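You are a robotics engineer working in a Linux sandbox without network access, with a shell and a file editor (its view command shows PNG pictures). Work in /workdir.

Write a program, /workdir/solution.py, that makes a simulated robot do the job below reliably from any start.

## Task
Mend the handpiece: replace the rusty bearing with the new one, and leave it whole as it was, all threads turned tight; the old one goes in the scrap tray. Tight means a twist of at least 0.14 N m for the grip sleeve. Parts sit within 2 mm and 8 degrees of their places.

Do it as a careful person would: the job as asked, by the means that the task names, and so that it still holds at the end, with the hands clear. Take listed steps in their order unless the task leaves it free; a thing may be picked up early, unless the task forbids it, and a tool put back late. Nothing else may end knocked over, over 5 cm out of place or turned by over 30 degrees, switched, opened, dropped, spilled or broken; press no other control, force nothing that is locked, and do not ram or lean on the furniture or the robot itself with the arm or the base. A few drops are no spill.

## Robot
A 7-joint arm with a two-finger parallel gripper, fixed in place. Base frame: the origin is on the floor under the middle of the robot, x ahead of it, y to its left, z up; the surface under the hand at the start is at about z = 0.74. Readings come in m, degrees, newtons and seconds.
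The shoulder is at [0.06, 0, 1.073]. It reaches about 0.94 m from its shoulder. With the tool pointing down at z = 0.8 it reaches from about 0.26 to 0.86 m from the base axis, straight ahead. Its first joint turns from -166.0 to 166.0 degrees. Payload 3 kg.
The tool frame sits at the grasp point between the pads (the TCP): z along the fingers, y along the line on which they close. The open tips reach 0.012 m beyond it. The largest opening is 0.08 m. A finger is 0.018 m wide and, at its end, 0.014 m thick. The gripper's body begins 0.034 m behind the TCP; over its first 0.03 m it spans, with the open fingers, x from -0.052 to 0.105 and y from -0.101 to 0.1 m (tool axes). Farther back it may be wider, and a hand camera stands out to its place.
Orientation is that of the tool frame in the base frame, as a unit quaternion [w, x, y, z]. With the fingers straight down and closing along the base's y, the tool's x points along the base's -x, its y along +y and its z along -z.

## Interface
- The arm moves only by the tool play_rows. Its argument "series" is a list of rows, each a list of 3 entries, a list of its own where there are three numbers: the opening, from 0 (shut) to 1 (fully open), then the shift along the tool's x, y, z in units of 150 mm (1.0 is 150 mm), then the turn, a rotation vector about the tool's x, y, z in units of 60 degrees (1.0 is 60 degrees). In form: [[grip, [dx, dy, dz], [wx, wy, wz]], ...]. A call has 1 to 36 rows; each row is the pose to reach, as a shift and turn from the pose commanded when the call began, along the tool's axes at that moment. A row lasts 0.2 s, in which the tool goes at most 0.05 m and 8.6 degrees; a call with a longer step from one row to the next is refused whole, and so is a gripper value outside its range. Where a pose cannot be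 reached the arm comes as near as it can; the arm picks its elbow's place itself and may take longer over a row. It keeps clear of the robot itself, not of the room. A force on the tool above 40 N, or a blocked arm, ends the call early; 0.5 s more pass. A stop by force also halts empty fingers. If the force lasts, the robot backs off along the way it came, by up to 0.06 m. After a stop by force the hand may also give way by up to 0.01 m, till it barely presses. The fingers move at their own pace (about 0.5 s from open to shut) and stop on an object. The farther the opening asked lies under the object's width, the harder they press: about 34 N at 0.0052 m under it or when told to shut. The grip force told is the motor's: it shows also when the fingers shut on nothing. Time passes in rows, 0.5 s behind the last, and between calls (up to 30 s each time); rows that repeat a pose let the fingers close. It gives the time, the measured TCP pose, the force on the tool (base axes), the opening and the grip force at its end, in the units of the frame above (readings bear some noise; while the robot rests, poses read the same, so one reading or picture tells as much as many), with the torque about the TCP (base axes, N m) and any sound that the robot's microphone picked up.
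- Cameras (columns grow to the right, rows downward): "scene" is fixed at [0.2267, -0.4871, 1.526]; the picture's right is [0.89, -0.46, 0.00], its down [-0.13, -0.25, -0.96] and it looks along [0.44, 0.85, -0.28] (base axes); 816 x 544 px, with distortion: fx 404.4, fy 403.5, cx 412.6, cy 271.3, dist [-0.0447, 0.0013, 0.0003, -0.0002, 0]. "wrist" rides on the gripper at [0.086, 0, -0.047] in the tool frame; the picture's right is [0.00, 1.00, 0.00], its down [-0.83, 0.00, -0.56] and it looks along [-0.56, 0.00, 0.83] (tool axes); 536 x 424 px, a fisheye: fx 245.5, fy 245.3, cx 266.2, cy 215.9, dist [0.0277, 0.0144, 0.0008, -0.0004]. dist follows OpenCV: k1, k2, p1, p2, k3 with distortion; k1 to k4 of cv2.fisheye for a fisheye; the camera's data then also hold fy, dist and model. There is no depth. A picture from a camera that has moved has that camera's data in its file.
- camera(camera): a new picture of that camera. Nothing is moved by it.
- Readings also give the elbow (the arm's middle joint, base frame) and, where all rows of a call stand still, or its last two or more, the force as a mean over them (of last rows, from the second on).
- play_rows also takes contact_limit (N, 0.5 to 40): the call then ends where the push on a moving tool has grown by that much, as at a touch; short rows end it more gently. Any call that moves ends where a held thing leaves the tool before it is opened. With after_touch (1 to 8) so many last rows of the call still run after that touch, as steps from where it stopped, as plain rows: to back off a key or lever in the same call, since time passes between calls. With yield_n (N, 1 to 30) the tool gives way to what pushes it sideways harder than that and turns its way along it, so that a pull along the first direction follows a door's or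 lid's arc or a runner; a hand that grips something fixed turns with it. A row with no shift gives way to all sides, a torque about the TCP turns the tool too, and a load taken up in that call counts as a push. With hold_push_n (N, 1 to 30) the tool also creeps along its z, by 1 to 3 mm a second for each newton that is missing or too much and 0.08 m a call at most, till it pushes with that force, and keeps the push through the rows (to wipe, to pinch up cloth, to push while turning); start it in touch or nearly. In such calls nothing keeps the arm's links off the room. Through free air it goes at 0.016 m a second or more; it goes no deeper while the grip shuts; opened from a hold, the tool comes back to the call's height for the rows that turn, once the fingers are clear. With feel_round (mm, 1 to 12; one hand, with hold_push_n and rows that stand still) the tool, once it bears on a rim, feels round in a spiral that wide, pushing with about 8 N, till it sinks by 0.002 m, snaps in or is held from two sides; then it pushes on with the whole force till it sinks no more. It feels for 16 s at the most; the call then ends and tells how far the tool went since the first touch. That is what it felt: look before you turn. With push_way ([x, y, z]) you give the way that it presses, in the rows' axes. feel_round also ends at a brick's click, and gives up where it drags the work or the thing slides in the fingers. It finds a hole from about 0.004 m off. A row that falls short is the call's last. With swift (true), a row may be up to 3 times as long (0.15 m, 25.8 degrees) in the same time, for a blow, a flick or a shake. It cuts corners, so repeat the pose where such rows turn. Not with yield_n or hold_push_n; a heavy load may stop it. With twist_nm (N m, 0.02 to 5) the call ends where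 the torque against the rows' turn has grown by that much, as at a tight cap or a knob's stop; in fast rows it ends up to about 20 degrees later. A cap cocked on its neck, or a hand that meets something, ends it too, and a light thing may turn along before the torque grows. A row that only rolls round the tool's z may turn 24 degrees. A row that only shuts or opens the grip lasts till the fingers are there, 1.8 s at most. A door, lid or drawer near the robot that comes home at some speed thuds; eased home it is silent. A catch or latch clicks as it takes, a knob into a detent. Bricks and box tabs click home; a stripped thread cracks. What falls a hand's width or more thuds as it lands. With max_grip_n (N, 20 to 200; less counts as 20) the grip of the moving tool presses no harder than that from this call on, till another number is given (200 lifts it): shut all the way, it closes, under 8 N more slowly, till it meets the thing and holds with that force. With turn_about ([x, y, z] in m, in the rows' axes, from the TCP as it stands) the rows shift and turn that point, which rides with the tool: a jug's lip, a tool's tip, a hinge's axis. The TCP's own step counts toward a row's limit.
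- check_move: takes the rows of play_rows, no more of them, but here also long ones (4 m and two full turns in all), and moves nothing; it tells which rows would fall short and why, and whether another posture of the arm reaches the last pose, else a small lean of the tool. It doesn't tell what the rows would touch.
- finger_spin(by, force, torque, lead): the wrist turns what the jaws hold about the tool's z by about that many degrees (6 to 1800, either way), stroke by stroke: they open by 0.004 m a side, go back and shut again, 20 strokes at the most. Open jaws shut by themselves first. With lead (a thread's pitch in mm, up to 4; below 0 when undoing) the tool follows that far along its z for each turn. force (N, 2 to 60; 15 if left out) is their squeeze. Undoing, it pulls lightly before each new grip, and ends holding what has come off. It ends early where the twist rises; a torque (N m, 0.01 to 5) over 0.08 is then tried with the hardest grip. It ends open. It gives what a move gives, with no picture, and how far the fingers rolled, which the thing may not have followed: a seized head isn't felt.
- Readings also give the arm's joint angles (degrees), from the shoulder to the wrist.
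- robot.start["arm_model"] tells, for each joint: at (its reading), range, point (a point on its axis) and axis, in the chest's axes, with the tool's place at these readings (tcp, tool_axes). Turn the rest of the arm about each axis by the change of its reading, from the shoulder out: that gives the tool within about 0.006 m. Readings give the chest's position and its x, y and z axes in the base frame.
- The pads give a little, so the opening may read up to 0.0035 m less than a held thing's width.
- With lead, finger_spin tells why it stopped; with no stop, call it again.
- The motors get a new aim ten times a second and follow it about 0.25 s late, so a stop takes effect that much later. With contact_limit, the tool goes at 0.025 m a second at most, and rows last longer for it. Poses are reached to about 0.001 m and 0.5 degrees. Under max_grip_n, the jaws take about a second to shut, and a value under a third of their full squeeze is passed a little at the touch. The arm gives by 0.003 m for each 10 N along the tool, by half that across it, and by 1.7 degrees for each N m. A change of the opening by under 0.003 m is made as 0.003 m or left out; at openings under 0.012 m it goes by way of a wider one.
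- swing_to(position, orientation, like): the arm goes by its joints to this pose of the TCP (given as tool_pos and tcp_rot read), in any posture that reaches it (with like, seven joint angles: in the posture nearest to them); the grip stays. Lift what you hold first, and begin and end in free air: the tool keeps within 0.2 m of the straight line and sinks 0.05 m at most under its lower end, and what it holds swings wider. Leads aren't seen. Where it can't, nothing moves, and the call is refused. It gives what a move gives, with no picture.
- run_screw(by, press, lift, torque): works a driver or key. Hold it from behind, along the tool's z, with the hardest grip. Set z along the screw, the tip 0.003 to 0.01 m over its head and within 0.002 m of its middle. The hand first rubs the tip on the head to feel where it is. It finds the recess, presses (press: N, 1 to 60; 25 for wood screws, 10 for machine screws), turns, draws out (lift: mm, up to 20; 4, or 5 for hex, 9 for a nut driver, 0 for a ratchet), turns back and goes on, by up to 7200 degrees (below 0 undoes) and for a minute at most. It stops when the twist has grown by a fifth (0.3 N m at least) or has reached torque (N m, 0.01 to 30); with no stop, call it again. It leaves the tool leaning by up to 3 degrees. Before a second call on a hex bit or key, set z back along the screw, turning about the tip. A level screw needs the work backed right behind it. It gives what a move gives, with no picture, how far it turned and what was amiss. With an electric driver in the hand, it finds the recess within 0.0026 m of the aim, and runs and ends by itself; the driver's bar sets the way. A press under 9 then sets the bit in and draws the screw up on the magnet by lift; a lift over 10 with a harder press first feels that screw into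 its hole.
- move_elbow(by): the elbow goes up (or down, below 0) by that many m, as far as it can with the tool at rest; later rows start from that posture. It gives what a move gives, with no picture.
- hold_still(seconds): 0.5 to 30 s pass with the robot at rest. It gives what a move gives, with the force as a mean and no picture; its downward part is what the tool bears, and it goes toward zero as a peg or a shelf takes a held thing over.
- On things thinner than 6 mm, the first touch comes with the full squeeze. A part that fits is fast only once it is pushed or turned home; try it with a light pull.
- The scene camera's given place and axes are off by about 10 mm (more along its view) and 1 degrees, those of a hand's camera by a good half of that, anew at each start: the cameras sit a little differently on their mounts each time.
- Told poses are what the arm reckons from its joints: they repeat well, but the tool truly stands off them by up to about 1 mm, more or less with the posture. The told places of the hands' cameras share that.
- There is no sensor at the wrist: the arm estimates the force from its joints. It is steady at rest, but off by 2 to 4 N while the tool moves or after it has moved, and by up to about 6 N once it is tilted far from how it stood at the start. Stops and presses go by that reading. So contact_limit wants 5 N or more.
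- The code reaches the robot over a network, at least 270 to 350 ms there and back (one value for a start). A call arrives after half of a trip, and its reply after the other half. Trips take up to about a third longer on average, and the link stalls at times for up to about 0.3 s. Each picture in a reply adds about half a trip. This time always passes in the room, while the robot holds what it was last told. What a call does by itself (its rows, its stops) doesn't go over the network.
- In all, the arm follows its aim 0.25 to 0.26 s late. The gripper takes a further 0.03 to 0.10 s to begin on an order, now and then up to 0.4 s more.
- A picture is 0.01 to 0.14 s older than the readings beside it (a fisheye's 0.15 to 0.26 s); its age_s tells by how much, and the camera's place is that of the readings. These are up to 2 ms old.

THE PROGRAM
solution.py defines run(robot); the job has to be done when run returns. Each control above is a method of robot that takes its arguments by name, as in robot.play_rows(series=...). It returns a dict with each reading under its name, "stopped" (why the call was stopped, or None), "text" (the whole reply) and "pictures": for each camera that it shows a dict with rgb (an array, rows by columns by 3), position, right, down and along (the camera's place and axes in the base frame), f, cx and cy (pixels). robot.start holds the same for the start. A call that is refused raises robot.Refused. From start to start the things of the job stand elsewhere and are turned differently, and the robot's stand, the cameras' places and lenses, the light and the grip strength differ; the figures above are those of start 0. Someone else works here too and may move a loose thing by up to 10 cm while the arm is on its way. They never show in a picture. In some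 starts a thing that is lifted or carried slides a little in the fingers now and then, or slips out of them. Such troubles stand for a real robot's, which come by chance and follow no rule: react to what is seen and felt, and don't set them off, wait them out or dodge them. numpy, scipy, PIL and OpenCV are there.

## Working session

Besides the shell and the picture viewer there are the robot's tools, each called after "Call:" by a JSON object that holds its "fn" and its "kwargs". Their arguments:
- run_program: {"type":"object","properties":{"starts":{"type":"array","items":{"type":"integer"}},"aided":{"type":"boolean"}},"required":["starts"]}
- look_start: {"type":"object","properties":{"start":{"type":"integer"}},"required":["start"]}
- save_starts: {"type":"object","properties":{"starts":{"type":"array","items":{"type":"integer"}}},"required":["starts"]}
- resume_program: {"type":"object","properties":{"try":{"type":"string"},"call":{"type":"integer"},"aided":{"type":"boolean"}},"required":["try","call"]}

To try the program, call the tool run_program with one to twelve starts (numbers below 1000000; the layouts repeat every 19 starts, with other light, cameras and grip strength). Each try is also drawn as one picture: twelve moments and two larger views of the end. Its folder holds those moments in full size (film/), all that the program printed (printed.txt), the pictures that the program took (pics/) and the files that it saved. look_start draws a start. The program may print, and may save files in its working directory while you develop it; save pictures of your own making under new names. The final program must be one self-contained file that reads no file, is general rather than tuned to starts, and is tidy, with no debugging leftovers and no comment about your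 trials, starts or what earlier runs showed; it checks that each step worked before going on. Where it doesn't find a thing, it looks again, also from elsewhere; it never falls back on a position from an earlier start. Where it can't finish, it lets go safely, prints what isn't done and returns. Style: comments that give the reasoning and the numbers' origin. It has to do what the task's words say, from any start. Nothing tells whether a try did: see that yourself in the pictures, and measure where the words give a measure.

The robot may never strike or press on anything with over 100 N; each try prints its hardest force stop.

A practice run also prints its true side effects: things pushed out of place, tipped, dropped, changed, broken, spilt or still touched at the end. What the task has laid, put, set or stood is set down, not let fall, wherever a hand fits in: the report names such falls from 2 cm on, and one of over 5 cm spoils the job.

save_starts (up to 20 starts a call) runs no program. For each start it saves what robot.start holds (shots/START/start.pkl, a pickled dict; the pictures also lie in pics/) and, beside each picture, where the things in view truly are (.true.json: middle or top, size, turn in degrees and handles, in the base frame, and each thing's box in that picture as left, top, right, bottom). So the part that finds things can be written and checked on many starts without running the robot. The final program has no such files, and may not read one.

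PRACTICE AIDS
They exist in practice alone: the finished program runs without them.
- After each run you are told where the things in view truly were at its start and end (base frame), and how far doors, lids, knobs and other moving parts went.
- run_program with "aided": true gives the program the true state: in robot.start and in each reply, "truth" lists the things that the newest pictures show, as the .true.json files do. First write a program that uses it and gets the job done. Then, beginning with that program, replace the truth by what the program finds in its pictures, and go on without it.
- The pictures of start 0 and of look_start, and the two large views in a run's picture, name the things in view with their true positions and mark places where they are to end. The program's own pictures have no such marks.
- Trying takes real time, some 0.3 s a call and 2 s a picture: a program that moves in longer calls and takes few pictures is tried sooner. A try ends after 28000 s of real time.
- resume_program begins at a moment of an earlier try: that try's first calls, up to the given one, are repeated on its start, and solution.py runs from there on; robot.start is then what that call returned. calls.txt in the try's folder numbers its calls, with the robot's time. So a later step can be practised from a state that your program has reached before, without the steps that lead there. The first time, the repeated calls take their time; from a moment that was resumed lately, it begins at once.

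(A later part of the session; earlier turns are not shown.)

View /tmp/m.png

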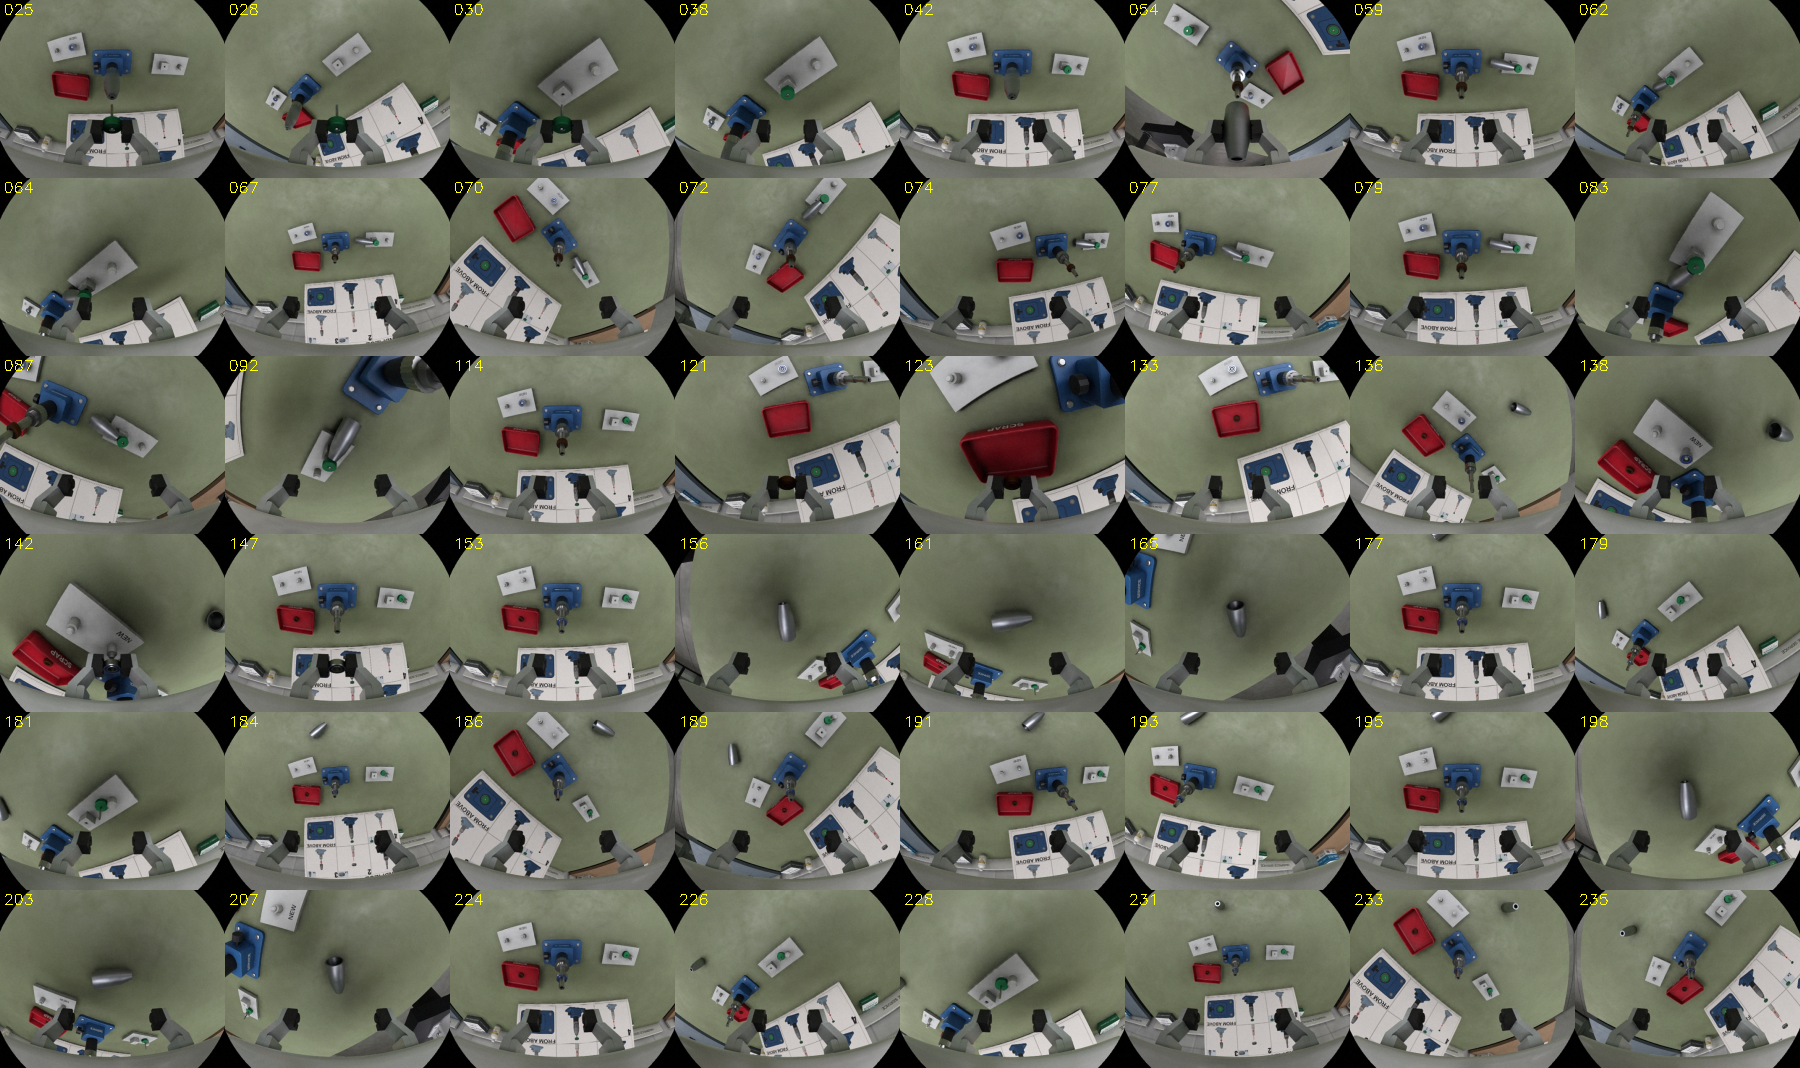

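View /tmp/m2.png

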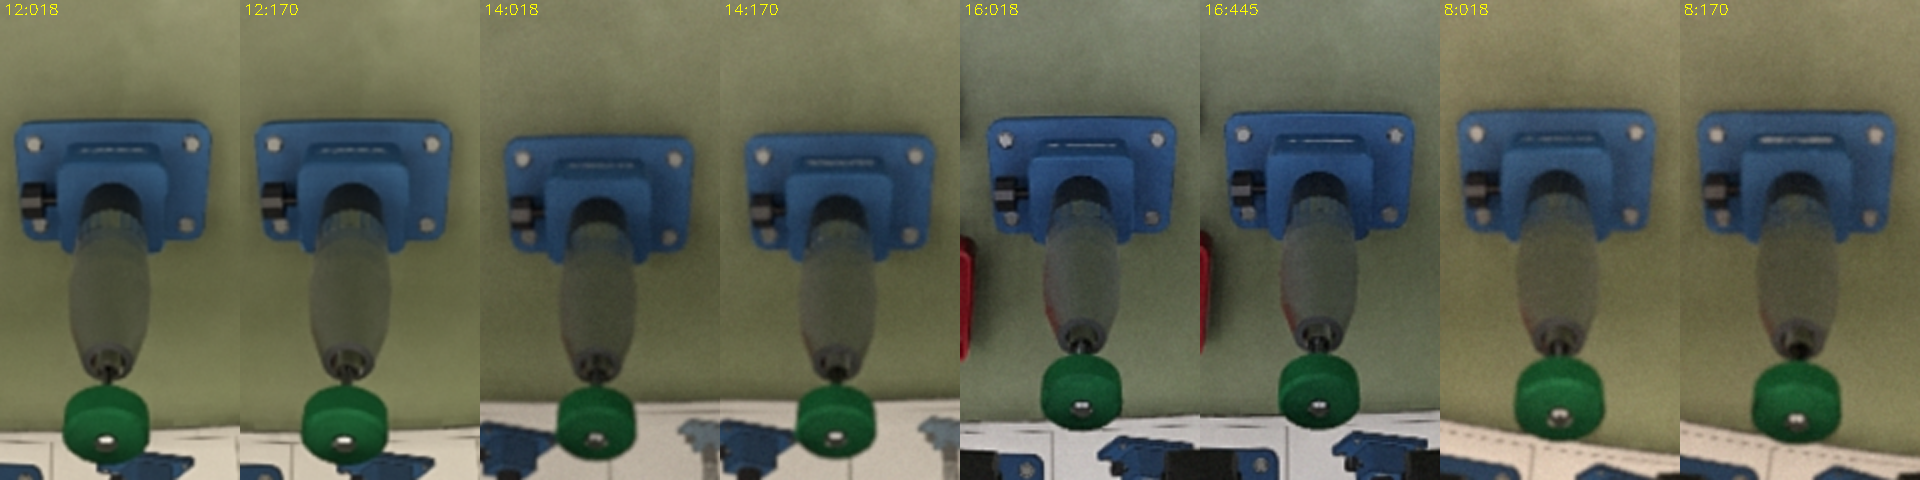

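Call:
{"fn": "run_program", "kwargs": {"starts": [33,34,35,36,38,39,40,41,42,43,44,45]}}

```text
start 33: the program ran to its end; ended at 415 s after 147 calls; force stops 0; side effects: none; picture: runs/049_start33/film.png
truly, at the start (base frame, m): new bearing middle [0.569, 0.406, 0.765], turned -68.0 degrees; grip sleeve middle [0.501, 0.501, 0.853], turned -45.0 degrees; rubber polisher middle [0.501, 0.501, 0.892], turned -45.0 degrees; scrap tray top [0.695, 0.426, 0.744], turned -45.0 degrees
truly, at the end (base frame, m): grip sleeve middle [0.501, 0.501, 0.853], turned 135.0 degrees; rubber polisher middle [0.501, 0.501, 0.892], turned -45.0 degrees; rusty bearing middle [0.695, 0.426, 0.747], turned -45.0 degrees; scrap tray top [0.696, 0.427, 0.744], turned -45.0 degrees; bearing holder middle [0.578, 0.384, 0.753], turned -68.0 degrees; leaflet middle [0.717, 0.633, 0.873], turned -44.0 degrees; parts board middle [0.387, 0.614, 0.754], turned -45.0 degrees; scrap tray middle [0.696, 0.427, 0.751], turned -45.0 degrees
The handpiece is mended.

start 34: the program ran to its end; ended at 419 s after 148 calls; force stops 0; side effects: none; picture: runs/049_start34/film.png
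truly, at the start (base frame, m): new bearing middle [0.452, 0.451, 0.765], turned -30.0 degrees; grip sleeve middle [0.465, 0.536, 0.853], turned -45.0 degrees; rubber polisher middle [0.465, 0.536, 0.892], turned -45.0 degrees; scrap tray top [0.589, 0.556, 0.744], turned -57.0 degrees
truly, at the end (base frame, m): grip sleeve middle [0.465, 0.536, 0.853], turned 138.0 degrees; rubber polisher middle [0.465, 0.536, 0.892], turned -45.0 degrees; rusty bearing middle [0.587, 0.558, 0.747], turned -45.0 degrees; scrap tray top [0.589, 0.556, 0.744], turned -57.0 degrees; bearing holder middle [0.473, 0.44, 0.753], turned -30.0 degrees; scrap tray middle [0.589, 0.556, 0.751], turned -57.0 degrees; parts board middle [0.352, 0.648, 0.754], turned -45.0 degrees; leaflet middle [0.749, 0.723, 0.873], turned -39.0 degrees
The handpiece is mended.

start 35: the program ran to its end; ended at 432 s after 152 calls; force stops 0; side effects: none; picture: runs/049_start35/film.png
truly, at the start (base frame, m): new bearing middle [0.53, 0.475, 0.765], turned -38.0 degrees; grip sleeve middle [0.501, 0.571, 0.853], turned -45.0 degrees; rubber polisher middle [0.501, 0.571, 0.892], turned -45.0 degrees; scrap tray top [0.631, 0.532, 0.744], turned -55.0 degrees
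truly, at the end (base frame, m): grip sleeve middle [0.501, 0.571, 0.853], turned 135.0 degrees; rubber polisher middle [0.501, 0.571, 0.892], turned -45.0 degrees; rusty bearing middle [0.631, 0.533, 0.747], turned -65.0 degrees; scrap tray top [0.631, 0.532, 0.744], turned -55.0 degrees; bearing holder middle [0.549, 0.46, 0.753], turned -38.0 degrees; scrap tray middle [0.631, 0.532, 0.751], turned -55.0 degrees; parts board middle [0.388, 0.685, 0.754], turned -45.0 degrees; leaflet middle [0.663, 0.802, 0.873], turned -42.0 degrees
The handpiece is mended.

start 36: the program ran to its end; ended at 413 s after 151 calls; force stops 0; side effects: none; picture: runs/049_start36/film.png
truly, at the start (base frame, m): new bearing middle [0.457, 0.591, 0.765], turned -40.0 degrees; grip sleeve middle [0.395, 0.536, 0.853], turned -45.0 degrees; rubber polisher middle [0.395, 0.536, 0.892], turned -45.0 degrees; scrap tray top [0.602, 0.443, 0.744], turned -63.0 degrees
truly, at the end (base frame, m): grip sleeve middle [0.395, 0.536, 0.854], turned 137.0 degrees; rubber polisher middle [0.395, 0.536, 0.892], turned -45.0 degrees; rusty bearing middle [0.602, 0.444, 0.747], turned -65.0 degrees; scrap tray top [0.603, 0.444, 0.744], turned -63.0 degrees; bearing holder middle [0.476, 0.576, 0.753], turned -40.0 degrees; parts board middle [0.282, 0.648, 0.754], turned -45.0 degrees; scrap tray middle [0.603, 0.444, 0.751], turned -63.0 degrees; leaflet middle [0.645, 0.747, 0.873], turned -37.0 degrees
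The handpiece is mended.

start 38: the program ran to its end; ended at 417 s after 147 calls; force stops 0; side effects: none; picture: runs/049_start38/film.png
truly, at the start (base frame, m): new bearing middle [0.417, 0.454, 0.765], turned -42.0 degrees; grip sleeve middle [0.359, 0.571, 0.853], turned -45.0 degrees; rubber polisher middle [0.359, 0.571, 0.892], turned -45.0 degrees; scrap tray top [0.52, 0.527, 0.744], turned -49.0 degrees
truly, at the end (base frame, m): grip sleeve middle [0.359, 0.571, 0.854], turned 121.0 degrees; rubber polisher middle [0.359, 0.571, 0.892], turned -45.0 degrees; rusty bearing middle [0.52, 0.527, 0.747], turned -45.0 degrees; scrap tray top [0.521, 0.528, 0.744], turned -49.0 degrees; leaflet middle [0.539, 0.733, 0.873], turned -45.0 degrees; bearing holder middle [0.435, 0.438, 0.753], turned -42.0 degrees; parts board middle [0.246, 0.684, 0.754], turned -45.0 degrees; scrap tray middle [0.521, 0.528, 0.751], turned -49.0 degrees
The handpiece is mended.

start 39: the program ran to its end; ended at 419 s after 147 calls; force stops 0; side effects: none; picture: runs/049_start39/film.png
truly, at the start (base frame, m): new bearing middle [0.541, 0.376, 0.765], turned -38.0 degrees; grip sleeve middle [0.43, 0.501, 0.853], turned -45.0 degrees; rubber polisher middle [0.43, 0.501, 0.892], turned -45.0 degrees; scrap tray top [0.634, 0.432, 0.744], turned -43.0 degrees; bearing holder middle [0.56, 0.362, 0.753], turned -38.0 degrees
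truly, at the end (base frame, m): grip sleeve middle [0.43, 0.501, 0.853], turned 136.0 degrees; rubber polisher middle [0.43, 0.5, 0.892], turned -46.0 degrees; rusty bearing middle [0.634, 0.432, 0.747], turned -45.0 degrees; scrap tray top [0.634, 0.432, 0.744], turned -43.0 degrees; parts board middle [0.317, 0.614, 0.754], turned -45.0 degrees; leaflet middle [0.602, 0.688, 0.873], turned -44.0 degrees; bearing holder middle [0.56, 0.362, 0.753], turned -38.0 degrees; scrap tray middle [0.634, 0.432, 0.751], turned -43.0 degrees
The handpiece is mended.

start 40: the program ran to its end; ended at 422 s after 149 calls; force stops 0; side effects: none; picture: runs/049_start40/film.png
truly, at the start (base frame, m): new bearing middle [0.76, -0.107, 0.765], turned -85.0 degrees; grip sleeve middle [0.808, 0.05, 0.853], turned -90.0 degrees; rubber polisher middle [0.808, 0.05, 0.892], turned -90.0 degrees; scrap tray top [0.91, -0.041, 0.744], turned -94.0 degrees
truly, at the end (base frame, m): grip sleeve middle [0.808, 0.05, 0.853], turned 101.0 degrees; rubber polisher middle [0.808, 0.05, 0.892], turned -90.0 degrees; rusty bearing middle [0.903, -0.041, 0.747], turned 80.0 degrees; scrap tray top [0.91, -0.041, 0.744], turned -94.0 degrees; scrap tray middle [0.91, -0.041, 0.751], turned -94.0 degrees; parts board middle [0.808, 0.21, 0.754], turned -90.0 degrees; bearing holder middle [0.762, -0.131, 0.753], turned -85.0 degrees; leaflet middle [1.114, -0.007, 0.873], turned -83.0 degrees
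The handpiece is mended.

start 41: the program ran to its end; ended at 409 s after 147 calls; force stops 0; side effects: none; picture: runs/049_start41/film.png
truly, at the start (base frame, m): new bearing middle [0.468, 0.454, 0.765], turned -19.0 degrees; grip sleeve middle [0.395, 0.607, 0.853], turned -45.0 degrees; rubber polisher middle [0.395, 0.607, 0.892], turned -45.0 degrees; scrap tray top [0.591, 0.547, 0.744], turned -55.0 degrees; bearing holder middle [0.491, 0.446, 0.753], turned -19.0 degrees
truly, at the end (base frame, m): grip sleeve middle [0.395, 0.607, 0.853], turned 137.0 degrees; rubber polisher middle [0.395, 0.607, 0.892], turned -45.0 degrees; rusty bearing middle [0.591, 0.551, 0.747], turned -5.0 degrees; scrap tray top [0.591, 0.547, 0.744], turned -55.0 degrees; leaflet middle [0.437, 0.81, 0.873], turned -41.0 degrees; parts board middle [0.282, 0.72, 0.754], turned -45.0 degrees; bearing holder middle [0.491, 0.446, 0.753], turned -19.0 degrees; scrap tray middle [0.591, 0.547, 0.751], turned -55.0 degrees
The handpiece is mended.

start 42: the program ran to its end; ended at 432 s after 154 calls; force stops 0; side effects: none; picture: runs/049_start42/film.png
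truly, at the start (base frame, m): grip sleeve middle [0.395, 0.677, 0.853], turned -45.0 degrees; rubber polisher middle [0.395, 0.677, 0.892], turned -45.0 degrees; scrap tray top [0.543, 0.665, 0.744], turned 32.0 degrees
truly, at the end (base frame, m): grip sleeve middle [0.395, 0.677, 0.853], turned -1.0 degrees; rubber polisher middle [0.394, 0.677, 0.892], turned -45.0 degrees; rusty bearing middle [0.539, 0.657, 0.747], turned -54.0 degrees; scrap tray top [0.543, 0.666, 0.744], turned 32.0 degrees; scrap tray middle [0.543, 0.666, 0.751], turned 32.0 degrees; parts board middle [0.281, 0.79, 0.754], turned -45.0 degrees; bearing holder middle [0.504, 0.532, 0.753], turned -40.0 degrees; leaflet middle [0.655, 0.866, 0.873], turned -43.0 degrees
The handpiece is mended.

start 43: the program ran to its end; ended at 413 s after 148 calls; force stops 0; side effects: none; picture: runs/049_start43/film.png
truly, at the start (base frame, m): new bearing middle [0.513, 0.483, 0.765], turned -31.0 degrees; grip sleeve middle [0.359, 0.571, 0.853], turned -45.0 degrees; rubber polisher middle [0.359, 0.571, 0.892], turned -45.0 degrees; scrap tray top [0.381, 0.4, 0.744], turned -146.0 degrees; scrap tray middle [0.381, 0.4, 0.751], turned -146.0 degrees; bearing holder middle [0.534, 0.471, 0.753], turned -31.0 degrees
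truly, at the end (base frame, m): grip sleeve middle [0.359, 0.571, 0.853], turned 137.0 degrees; rubber polisher middle [0.359, 0.572, 0.892], turned -45.0 degrees; rusty bearing middle [0.381, 0.4, 0.747], turned 35.0 degrees; scrap tray top [0.381, 0.4, 0.744], turned -146.0 degrees; leaflet middle [0.409, 0.786, 0.873], turned -48.0 degrees; parts board middle [0.246, 0.684, 0.754], turned -45.0 degrees; scrap tray middle [0.381, 0.4, 0.751], turned -146.0 degrees; bearing holder middle [0.533, 0.471, 0.753], turned -30.0 degrees
The handpiece is mended.

start 44: the program ran to its end; ended at 484 s after 206 calls; force stops 0; side effects: none; picture: runs/049_start44/film.png
truly, at the start (base frame, m): new bearing middle [0.648, 0.501, 0.765], turned -44.0 degrees; grip sleeve middle [0.501, 0.571, 0.853], turned -45.0 degrees; rubber polisher middle [0.501, 0.571, 0.892], turned -45.0 degrees; scrap tray top [0.406, 0.474, 0.744], turned -129.0 degrees
truly, at the end (base frame, m): grip sleeve middle [0.501, 0.571, 0.853], turned 149.0 degrees; rubber polisher middle [0.501, 0.571, 0.892], turned -46.0 degrees; rusty bearing middle [0.406, 0.474, 0.747], turned -155.0 degrees; scrap tray top [0.407, 0.474, 0.744], turned -129.0 degrees; scrap tray middle [0.407, 0.474, 0.751], turned -129.0 degrees; parts board middle [0.388, 0.685, 0.754], turned -45.0 degrees; bearing holder middle [0.665, 0.485, 0.753], turned -44.0 degrees; leaflet middle [0.767, 0.755, 0.873], turned -57.0 degrees
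grip sleeve: it would not go into its place
The handpiece is mended.

start 45: the program ran to its end; ended at 413 s after 147 calls; force stops 0; side effects: none; picture: runs/049_start45/film.png
truly, at the start (base frame, m): new bearing middle [0.51, -0.038, 0.765], turned -62.0 degrees; grip sleeve middle [0.608, 0.0, 0.853], turned -90.0 degrees; rubber polisher middle [0.608, 0.0, 0.892], turned -90.0 degrees; scrap tray top [0.635, -0.171, 0.744], turned -87.0 degrees; parts board middle [0.608, 0.16, 0.754], turned -90.0 degrees; bearing holder middle [0.521, -0.059, 0.753], turned -62.0 degrees
truly, at the end (base frame, m): grip sleeve middle [0.608, 0.0, 0.853], turned 93.0 degrees; rubber polisher middle [0.608, 0.0, 0.892], turned -90.0 degrees; rusty bearing middle [0.635, -0.17, 0.747], turned -90.0 degrees; scrap tray top [0.635, -0.171, 0.744], turned -87.0 degrees; bearing holder middle [0.521, -0.059, 0.753], turned -62.0 degrees; parts board middle [0.608, 0.16, 0.754], turned -90.0 degrees; leaflet middle [0.857, -0.086, 0.873], turned -87.0 degrees; scrap tray middle [0.635, -0.171, 0.751], turned -87.0 degrees
The handpiece is mended.
```

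```bash
cd /workdir; awk '{printf "%s:%s:%s ", $1,$2,substr($4,1,4)}' runs/049_start44/calls.txt; echo; python3 - <<'EOF'
import cv2,glob,numpy as np
fs=sorted(glob.glob('runs/049_start44/pics/*_wrist.png'))
print(len(fs),[f.split('/')[-1][:3] for f in fs])
sel=fs[12:36]
ims=[]
for f in sel:
    im=cv2.resize(cv2.imread(f),None,fx=0.55,fy=0.55,interpolation=cv2.INTER_AREA); cv2.putText(im,f.split('/')[-1][:3],(3,14),0,0.5,(0,255,255),1); ims.append(im)
cv2.imwrite('/tmp/m.png',np.vstack([np.hstack(ims[i:i+6]) for i in range(0,24,6)]))
EOF
```

```text
1:5.7:play 2:6.0:came 3:8.7:play 4:9.1:came 5:13.1:play 6:13.4:came 7:15.8:play 8:16.2:came 9:18.6:play 10:18.9:came 11:20.9:play 12:21.2:came 13:29.8:play 14:30.1:came 15:31.4:play 16:33.1:play 17:34.5:play 18:36.5:play 19:37.6:play 20:38.0:came 21:40.4:play 22:40.7:came 23:42.7:play 24:43.0:came 25:44.7:play 26:46.7:play 27:48.7:play 28:50.1:play 29:52.1:play 30:52.4:came 31:55.0:play 32:57.2:play 33:57.6:came 34:59.3:play 35:61.5:play 36:132.9:fing 37:134.1:play 38:152.0:fing 39:153.2:play 40:155.0:play 41:157.4:play 42:158.7:play 43:159.0:came 44:163.5:play 45:167.6:play 46:167.8:came 47:169.8:play 48:170.1:came 49:171.9:play 50:174.1:play 51:175.4:play 52:176.5:play 53:177.7:play 54:179.3:play 55:180.6:play 56:181.8:play 57:183.0:play 58:184.6:play 59:185.9:play 60:187.0:play 61:188.2:play 62:189.6:play 63:191.0:play 64:192.2:play 65:193.4:play 66:194.9:play 67:196.2:play 68:197.4:play 69:198.6:play 70:200.2:play 71:201.5:play 72:202.7:play 73:203.9:play 74:205.4:play 75:206.7:play 76:208.0:play 77:209.2:play 78:210.6:play 79:211.9:play 80:213.1:play 81:214.3:play 82:215.8:play 83:217.1:play 84:218.3:play 85:219.4:play 86:221.0:play 87:222.4:play 88:223.6:play 89:224.8:play 90:226.3:play 91:227.5:play 92:228.8:play 93:230.0:play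 94:231.5:play 95:232.7:play 96:233.9:play 97:235.1:play 98:236.6:play 99:237.9:play 100:239.1:play 101:240.7:play 102:242.9:play 103:243.2:came 104:244.7:play 105:244.9:came 106:247.0:play 107:247.3:came 108:248.8:play 109:251.3:play 110:252.7:play 111:254.5:play 112:254.8:came 113:256.8:play 114:259.0:play 115:259.3:came 116:261.1:play 117:262.9:play 118:264.6:play 119:266.6:play 120:268.4:play 121:271.8:play 122:272.2:came 123:274.3:play 124:274.6:came 125:276.2:play 126:278.4:play 127:279.6:play 128:280.8:play 129:282.4:play 130:283.8:play 131:285.2:play 132:287.6:play 133:287.9:came 134:291.6:play 135:291.9:came 136:294.0:play 137:294.3:came 138:297.3:play 139:298.7:play 140:300.5:play 141:300.8:came 142:303.0:play 143:305.3:play 144:307.5:play 145:307.8:came 146:309.8:play 147:313.1:play 148:314.4:play 149:316.3:play 150:317.6:play 151:317.9:came 152:320.9:play 153:321.2:came 154:323.2:play 155:323.5:came 156:326.6:play 157:328.0:play 158:329.9:play 159:330.2:came 160:332.3:play 161:334.4:play 162:336.8:play 163:337.1:came 164:338.6:play 165:343.0:play 166:344.4:play 167:346.3:play 168:347.5:play 169:347.8:came 170:349.3:play 171:350.9:play 172:353.1:play 173:414.6:fing 174:415.8:play 175:438.4:fing 176:438.7:came 177:440.6:play 178:442.0:play 179:446.3:play 180:447.5:play 181:449.9:play 182:452.0:play 183:452.2:came 184:454.2:play 185:454.6:came 186:457.6:play 187:459.0:play 188:461.0:play 189:461.3:came 190:463.4:play 191:465.4:play 192:465.7:came 193:467.9:play 194:468.2:came 195:469.8:play 196:471.8:play 197:473.6:play 198:474.8:play 199:476.1:play 200:477.6:play 201:478.8:play 202:479.1:came 203:480.5:play 204:480.8:came 205:482.1:play 206:483.8:play 
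42 ['000', '003', '005', '008', '010', '013', '015', '018', '025', '027', '030', '037', '041', '054', '058', '060', '122', '124', '126', '131', '135', '143', '145', '155', '157', '159', '163', '168', '174', '177', '179', '183', '187', '194', '203', '210', '212', '216', '220', '222', '230', '232']
```

View /tmp/m.png

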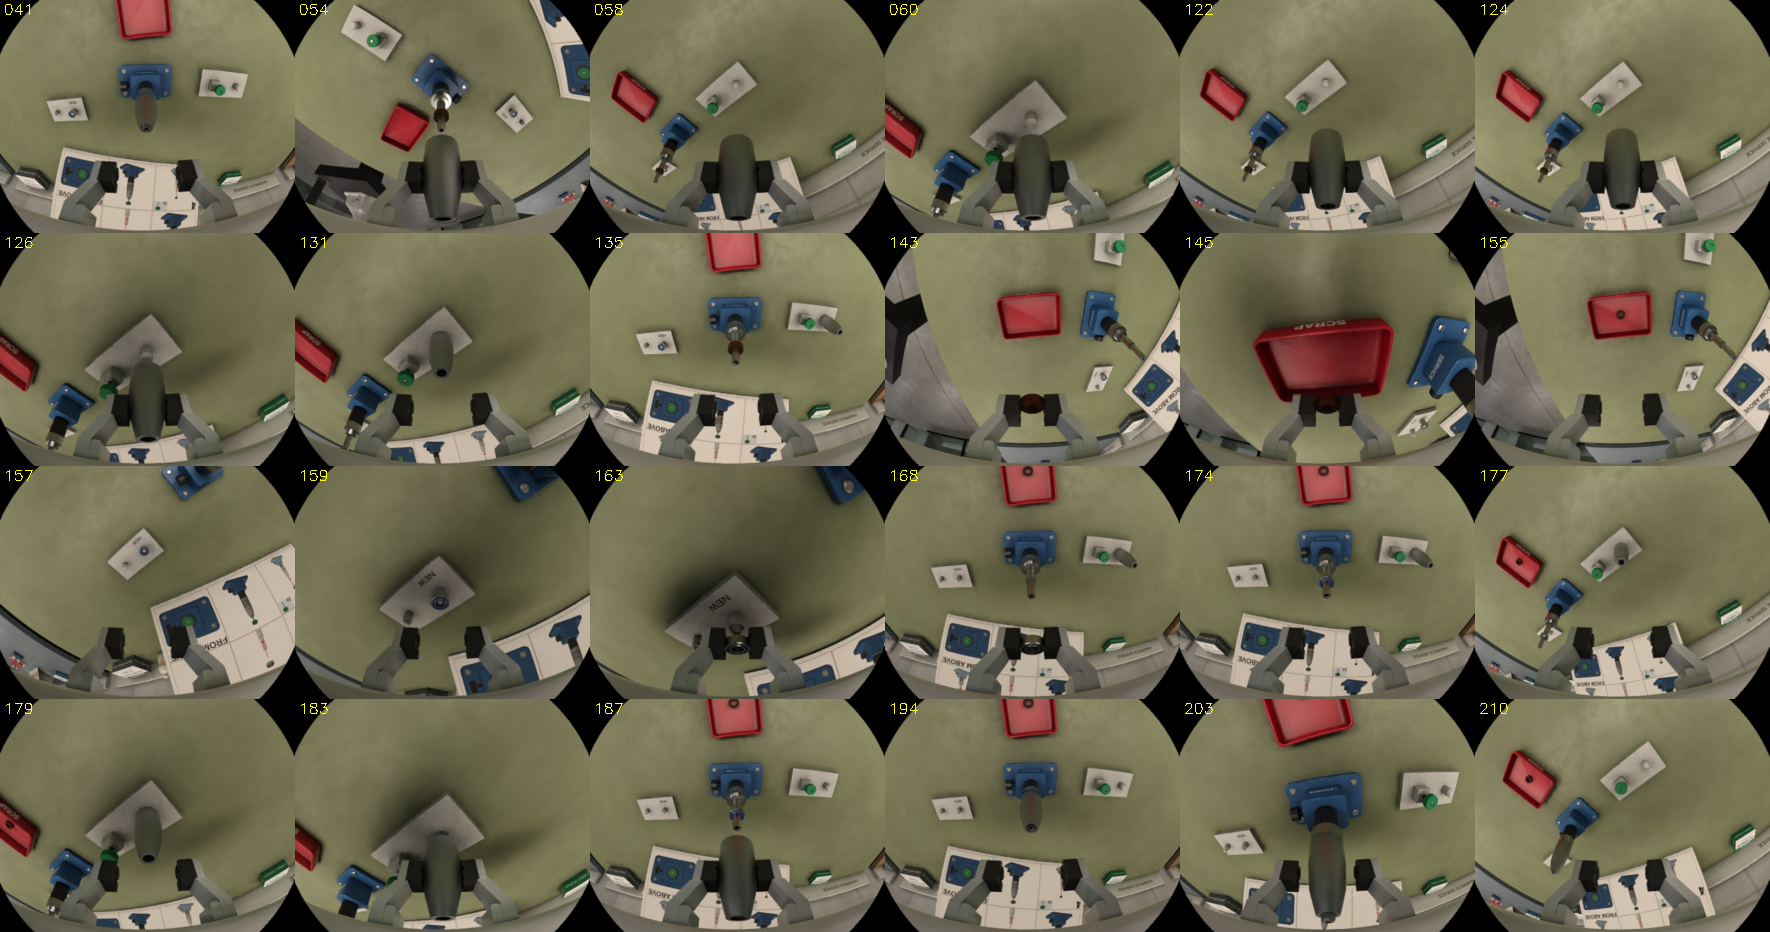

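Call:
{"fn": "run_program", "kwargs": {"starts": [46,47,48,49,50,51,52,53,54,55,56,57]}}

```text
start 46: the program ran to its end; ended at 425 s after 147 calls; force stops 0; side effects: none; picture: runs/050_start46/film.png
truly, at the start (base frame, m): new bearing middle [0.537, 0.455, 0.765], turned -53.0 degrees; grip sleeve middle [0.43, 0.571, 0.853], turned -45.0 degrees; rubber polisher middle [0.43, 0.571, 0.892], turned -45.0 degrees; scrap tray top [0.597, 0.523, 0.744], turned -45.0 degrees; bearing holder middle [0.551, 0.435, 0.753], turned -53.0 degrees
truly, at the end (base frame, m): grip sleeve middle [0.43, 0.571, 0.853], turned 133.0 degrees; rubber polisher middle [0.43, 0.571, 0.892], turned -45.0 degrees; rusty bearing middle [0.596, 0.525, 0.747], turned -55.0 degrees; scrap tray top [0.597, 0.523, 0.744], turned -45.0 degrees; parts board middle [0.316, 0.685, 0.754], turned -45.0 degrees; scrap tray middle [0.597, 0.523, 0.751], turned -45.0 degrees; bearing holder middle [0.551, 0.436, 0.753], turned -53.0 degrees; leaflet middle [0.626, 0.804, 0.873], turned -59.0 degrees
The handpiece is mended.

start 47: the program ran to its end; ended at 404 s after 147 calls; force stops 0; side effects: none; picture: runs/050_start47/film.png
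truly, at the start (base frame, m): new bearing middle [0.559, 0.43, 0.765], turned -68.0 degrees; grip sleeve middle [0.465, 0.536, 0.853], turned -45.0 degrees; rubber polisher middle [0.465, 0.536, 0.892], turned -45.0 degrees; scrap tray top [0.66, 0.462, 0.744], turned -45.0 degrees
truly, at the end (base frame, m): grip sleeve middle [0.465, 0.536, 0.853], turned 144.0 degrees; rubber polisher middle [0.465, 0.536, 0.892], turned -45.0 degrees; rusty bearing middle [0.658, 0.463, 0.747], turned -45.0 degrees; scrap tray top [0.66, 0.462, 0.744], turned -45.0 degrees; parts board middle [0.352, 0.649, 0.754], turned -45.0 degrees; bearing holder middle [0.568, 0.408, 0.753], turned -68.0 degrees; scrap tray middle [0.66, 0.462, 0.751], turned -45.0 degrees; leaflet middle [0.647, 0.777, 0.873], turned -60.0 degrees
The handpiece is mended.

start 48: the program ran to its end; ended at 422 s after 147 calls; force stops 0; side effects: none; picture: runs/050_start48/film.png
truly, at the start (base frame, m): new bearing middle [0.534, 0.521, 0.765], turned -39.0 degrees; grip sleeve middle [0.465, 0.607, 0.853], turned -45.0 degrees; rubber polisher middle [0.465, 0.607, 0.892], turned -45.0 degrees; scrap tray top [0.642, 0.556, 0.744], turned -40.0 degrees
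truly, at the end (base frame, m): grip sleeve middle [0.465, 0.607, 0.853], turned 135.0 degrees; rubber polisher middle [0.465, 0.607, 0.892], turned -45.0 degrees; rusty bearing middle [0.639, 0.554, 0.747], turned -25.0 degrees; scrap tray top [0.642, 0.556, 0.744], turned -40.0 degrees; bearing holder middle [0.553, 0.506, 0.753], turned -39.0 degrees; parts board middle [0.352, 0.72, 0.754], turned -45.0 degrees; scrap tray middle [0.642, 0.556, 0.751], turned -40.0 degrees; leaflet middle [0.69, 0.793, 0.873], turned -33.0 degrees
The handpiece is mended.

start 49: the program ran to its end; ended at 428 s after 157 calls; force stops 0; side effects: none; picture: runs/050_start49/film.png
truly, at the start (base frame, m): new bearing middle [0.633, 0.531, 0.765], turned -8.0 degrees; grip sleeve middle [0.465, 0.607, 0.853], turned -45.0 degrees; rubber polisher middle [0.465, 0.607, 0.892], turned -45.0 degrees; scrap tray top [0.38, 0.452, 0.744], turned -48.0 degrees; scrap tray middle [0.38, 0.452, 0.751], turned -48.0 degrees
truly, at the end (base frame, m): grip sleeve middle [0.465, 0.607, 0.853], turned -1.0 degrees; rubber polisher middle [0.465, 0.607, 0.892], turned -45.0 degrees; rusty bearing middle [0.38, 0.451, 0.747], turned -46.0 degrees; scrap tray top [0.38, 0.452, 0.744], turned -48.0 degrees; parts board middle [0.352, 0.719, 0.754], turned -45.0 degrees; scrap tray middle [0.38, 0.452, 0.751], turned -48.0 degrees; bearing holder middle [0.656, 0.528, 0.753], turned -8.0 degrees; leaflet middle [0.711, 0.767, 0.873], turned -40.0 degrees
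grip sleeve: the grip sleeve slipped out of the fingers
The handpiece is mended.

start 50: the program ran to its end; ended at 425 s after 149 calls; force stops 0; side effects: none; picture: runs/050_start50/film.png
truly, at the start (base frame, m): new bearing middle [0.499, 0.486, 0.765], turned -67.0 degrees; grip sleeve middle [0.43, 0.571, 0.853], turned -45.0 degrees; rubber polisher middle [0.43, 0.571, 0.892], turned -45.0 degrees; scrap tray top [0.65, 0.488, 0.744], turned -53.0 degrees
truly, at the end (base frame, m): grip sleeve middle [0.43, 0.571, 0.853], turned 135.0 degrees; rubber polisher middle [0.43, 0.571, 0.892], turned -45.0 degrees; rusty bearing middle [0.65, 0.489, 0.747], turned -55.0 degrees; scrap tray top [0.65, 0.488, 0.744], turned -53.0 degrees; bearing holder middle [0.509, 0.464, 0.753], turned -67.0 degrees; parts board middle [0.317, 0.684, 0.754], turned -45.0 degrees; leaflet middle [0.612, 0.788, 0.873], turned -43.0 degrees; scrap tray middle [0.65, 0.488, 0.751], turned -53.0 degrees
The handpiece is mended.

start 51: the program ran to its end; ended at 422 s after 148 calls; force stops 0; side effects: none; picture: runs/050_start51/film.png
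truly, at the start (base frame, m): new bearing middle [0.562, -0.079, 0.765], turned -74.0 degrees; grip sleeve middle [0.608, 0.0, 0.853], turned -90.0 degrees; rubber polisher middle [0.608, 0.0, 0.892], turned -90.0 degrees; scrap tray top [0.705, -0.029, 0.744], turned -105.0 degrees
truly, at the end (base frame, m): grip sleeve middle [0.608, 0.0, 0.853], turned 91.0 degrees; rubber polisher middle [0.608, 0.0, 0.892], turned -90.0 degrees; rusty bearing middle [0.706, -0.029, 0.747], turned 70.0 degrees; scrap tray top [0.705, -0.029, 0.744], turned -105.0 degrees; scrap tray middle [0.705, -0.029, 0.751], turned -105.0 degrees; bearing holder middle [0.569, -0.102, 0.753], turned -74.0 degrees; parts board middle [0.608, 0.159, 0.754], turned -90.0 degrees; leaflet middle [0.926, -0.051, 0.873], turned -94.0 degrees
The handpiece is mended.

start 52: the program ran to its end; ended at 411 s after 149 calls; force stops 0; side effects: none; picture: runs/050_start52/film.png
truly, at the start (base frame, m): new bearing middle [0.569, 0.406, 0.765], turned -68.0 degrees; grip sleeve middle [0.501, 0.501, 0.853], turned -45.0 degrees; rubber polisher middle [0.501, 0.501, 0.892], turned -45.0 degrees; scrap tray top [0.695, 0.426, 0.744], turned -45.0 degrees
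truly, at the end (base frame, m): grip sleeve middle [0.501, 0.501, 0.853], turned 138.0 degrees; rubber polisher middle [0.501, 0.501, 0.892], turned -45.0 degrees; rusty bearing middle [0.696, 0.429, 0.747], turned -45.0 degrees; scrap tray top [0.695, 0.426, 0.744], turned -45.0 degrees; bearing holder middle [0.578, 0.384, 0.753], turned -68.0 degrees; parts board middle [0.388, 0.614, 0.754], turned -45.0 degrees; leaflet middle [0.717, 0.633, 0.873], turned -44.0 degrees; scrap tray middle [0.695, 0.426, 0.751], turned -45.0 degrees
The handpiece is mended.

start 53: the program ran to its end; ended at 402 s after 148 calls; force stops 0; side effects: none; picture: runs/050_start53/film.png
truly, at the start (base frame, m): new bearing middle [0.452, 0.451, 0.765], turned -30.0 degrees; grip sleeve middle [0.465, 0.536, 0.853], turned -45.0 degrees; rubber polisher middle [0.465, 0.536, 0.892], turned -45.0 degrees; scrap tray top [0.589, 0.556, 0.744], turned -57.0 degrees
truly, at the end (base frame, m): grip sleeve middle [0.465, 0.536, 0.854], turned 58.0 degrees; rubber polisher middle [0.465, 0.536, 0.892], turned -45.0 degrees; rusty bearing middle [0.589, 0.555, 0.747], turned -45.0 degrees; scrap tray top [0.589, 0.556, 0.744], turned -57.0 degrees; bearing holder middle [0.473, 0.44, 0.753], turned -30.0 degrees; scrap tray middle [0.589, 0.556, 0.751], turned -57.0 degrees; parts board middle [0.352, 0.65, 0.754], turned -45.0 degrees; leaflet middle [0.749, 0.723, 0.873], turned -39.0 degrees
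The handpiece is mended.

start 54: the program ran to its end; ended at 410 s after 147 calls; force stops 0; side effects: none; picture: runs/050_start54/film.png
truly, at the start (base frame, m): new bearing middle [0.53, 0.475, 0.765], turned -38.0 degrees; grip sleeve middle [0.501, 0.571, 0.853], turned -45.0 degrees; rubber polisher middle [0.501, 0.571, 0.892], turned -45.0 degrees; scrap tray top [0.631, 0.532, 0.744], turned -55.0 degrees
truly, at the end (base frame, m): grip sleeve middle [0.501, 0.571, 0.853], turned 146.0 degrees; rubber polisher middle [0.501, 0.571, 0.892], turned -45.0 degrees; rusty bearing middle [0.63, 0.532, 0.747], turned -65.0 degrees; scrap tray top [0.631, 0.532, 0.744], turned -55.0 degrees; bearing holder middle [0.549, 0.46, 0.753], turned -38.0 degrees; scrap tray middle [0.631, 0.532, 0.751], turned -55.0 degrees; parts board middle [0.388, 0.684, 0.754], turned -45.0 degrees; leaflet middle [0.663, 0.802, 0.873], turned -42.0 degrees
The handpiece is mended.

start 55: the program ran to its end; ended at 417 s after 148 calls; force stops 0; side effects: none; picture: runs/050_start55/film.png
truly, at the start (base frame, m): new bearing middle [0.457, 0.591, 0.765], turned -40.0 degrees; grip sleeve middle [0.395, 0.536, 0.853], turned -45.0 degrees; rubber polisher middle [0.395, 0.536, 0.892], turned -45.0 degrees; scrap tray top [0.602, 0.443, 0.744], turned -63.0 degrees
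truly, at the end (base frame, m): grip sleeve middle [0.395, 0.536, 0.853], turned 135.0 degrees; rubber polisher middle [0.395, 0.536, 0.892], turned -46.0 degrees; rusty bearing middle [0.602, 0.444, 0.747], turned -65.0 degrees; scrap tray top [0.602, 0.443, 0.744], turned -63.0 degrees; bearing holder middle [0.476, 0.575, 0.753], turned -40.0 degrees; parts board middle [0.282, 0.649, 0.754], turned -45.0 degrees; scrap tray middle [0.602, 0.443, 0.751], turned -63.0 degrees; leaflet middle [0.645, 0.747, 0.873], turned -37.0 degrees
The handpiece is mended.

start 56: the program ran to its end; ended at 433 s after 155 calls; force stops 0; side effects: none; picture: runs/050_start56/film.png
truly, at the start (base frame, m): new bearing middle [0.464, 0.506, 0.765], turned -17.0 degrees; grip sleeve middle [0.43, 0.642, 0.853], turned -45.0 degrees; rubber polisher middle [0.43, 0.642, 0.892], turned -45.0 degrees; scrap tray top [0.542, 0.63, 0.744], turned -81.0 degrees
truly, at the end (base frame, m): grip sleeve middle [0.43, 0.642, 0.853], turned -3.0 degrees; rubber polisher middle [0.43, 0.642, 0.892], turned -45.0 degrees; rusty bearing middle [0.544, 0.631, 0.747], turned 95.0 degrees; scrap tray top [0.542, 0.63, 0.744], turned -81.0 degrees; scrap tray middle [0.542, 0.63, 0.751], turned -81.0 degrees; bearing holder middle [0.487, 0.499, 0.753], turned -17.0 degrees; parts board middle [0.317, 0.756, 0.754], turned -45.0 degrees; leaflet middle [0.686, 0.813, 0.873], turned -34.0 degrees
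The handpiece is mended.

start 57: the program ran to its end; ended at 413 s after 147 calls; force stops 0; side effects: none; picture: runs/050_start57/film.png
truly, at the start (base frame, m): new bearing middle [0.417, 0.454, 0.765], turned -42.0 degrees; grip sleeve middle [0.359, 0.571, 0.853], turned -45.0 degrees; rubber polisher middle [0.359, 0.571, 0.892], turned -45.0 degrees; scrap tray top [0.52, 0.527, 0.744], turned -49.0 degrees; parts board middle [0.246, 0.684, 0.754], turned -45.0 degrees
truly, at the end (base frame, m): grip sleeve middle [0.359, 0.571, 0.853], turned 134.0 degrees; rubber polisher middle [0.359, 0.571, 0.892], turned -45.0 degrees; rusty bearing middle [0.519, 0.527, 0.747], turned -45.0 degrees; scrap tray top [0.52, 0.527, 0.744], turned -49.0 degrees; leaflet middle [0.539, 0.733, 0.873], turned -45.0 degrees; bearing holder middle [0.435, 0.438, 0.753], turned -42.0 degrees; parts board middle [0.245, 0.685, 0.754], turned -45.0 degrees; scrap tray middle [0.52, 0.527, 0.751], turned -49.0 degrees
The handpiece is mended.
```

```bash
cd /workdir; for s in 53 54 49; do echo $s; awk '$4=="finger_spin"{printf "%s:%.1f ", $1,$2-p} {p=$2}' runs/050_start$s/calls.txt; echo; awk 'NR>=112&&NR<=135{printf "%s:%.1f:%s ", $1,$2-p,substr($4,1,4)} {p=$2}' runs/050_start$s/calls.txt; echo; done; python3 - <<'EOF'
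import cv2,glob,numpy as np
ims=[]
for s in (53,54):
    fs=sorted(glob.glob(f'runs/050_start{s}/pics/*_wrist.png'))
    for f in (fs[7],fs[-1],fs[-9]):
        im=cv2.resize(cv2.imread(f)[60:340,206:326],None,fx=2.5,fy=2.5,interpolation=cv2.INTER_CUBIC); cv2.putText(im,f'{s}:'+f.split('/')[-1][:3],(3,14),0,0.5,(0,255,255),1); ims.append(im)
cv2.imwrite('/tmp/m2.png',np.hstack(ims))
fs=sorted(glob.glob('runs/050_start49/pics/*_wrist.png'))
sel=fs[11:35]
ims=[]
for f in sel:
    im=cv2.resize(cv2.imread(f),None,fx=0.5,fy=0.5,interpolation=cv2.INTER_AREA); cv2.putText(im,f.split('/')[-1][:3],(3,14),0,0.5,(0,255,255),1); ims.append(im)
cv2.imwrite('/tmp/m.png',np.vstack([np.hstack(ims[i:i+6]) for i in range(0,24,6)]))
EOF
```

```text
53
36:69.8 38:17.3 115:61.4 117:22.1 
112:1.5:play 113:1.6:play 114:2.2:play 115:61.4:fing 116:1.2:play 117:22.1:fing 118:0.3:came 119:2.4:play 120:1.4:play 121:1.8:play 122:1.2:play 123:2.4:play 124:2.4:play 125:0.4:came 126:1.9:play 127:0.3:came 128:3.0:play 129:1.4:play 130:1.8:play 131:0.3:came 132:2.2:play 133:2.0:play 134:0.3:came 135:2.2:play 
54
36:71.0 38:17.4 114:59.2 116:21.8 
112:1.7:play 113:2.2:play 114:59.2:fing 115:1.2:play 116:21.8:fing 117:0.4:came 118:2.0:play 119:1.5:play 120:1.7:play 121:1.2:play 122:2.9:play 123:2.5:play 124:0.3:came 125:2.1:play 126:0.3:came 127:3.0:play 128:1.5:play 129:1.9:play 130:0.3:came 131:2.3:play 132:2.0:play 133:0.4:came 134:2.6:play 135:0.4:came 
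49
36:70.9 38:17.7 124:62.3 126:23.5 
112:2.1:play 113:2.4:play 114:0.3:came 115:1.6:play 116:4.4:play 117:1.4:play 118:1.9:play 119:1.2:play 120:0.3:came 121:1.4:play 122:1.6:play 123:2.3:play 124:62.3:fing 125:1.2:play 126:23.5:fing 127:0.3:came 128:2.4:play 129:1.4:play 130:4.6:play 131:1.4:play 132:2.7:play 133:2.2:play 134:0.3:came 135:2.1:play 
```

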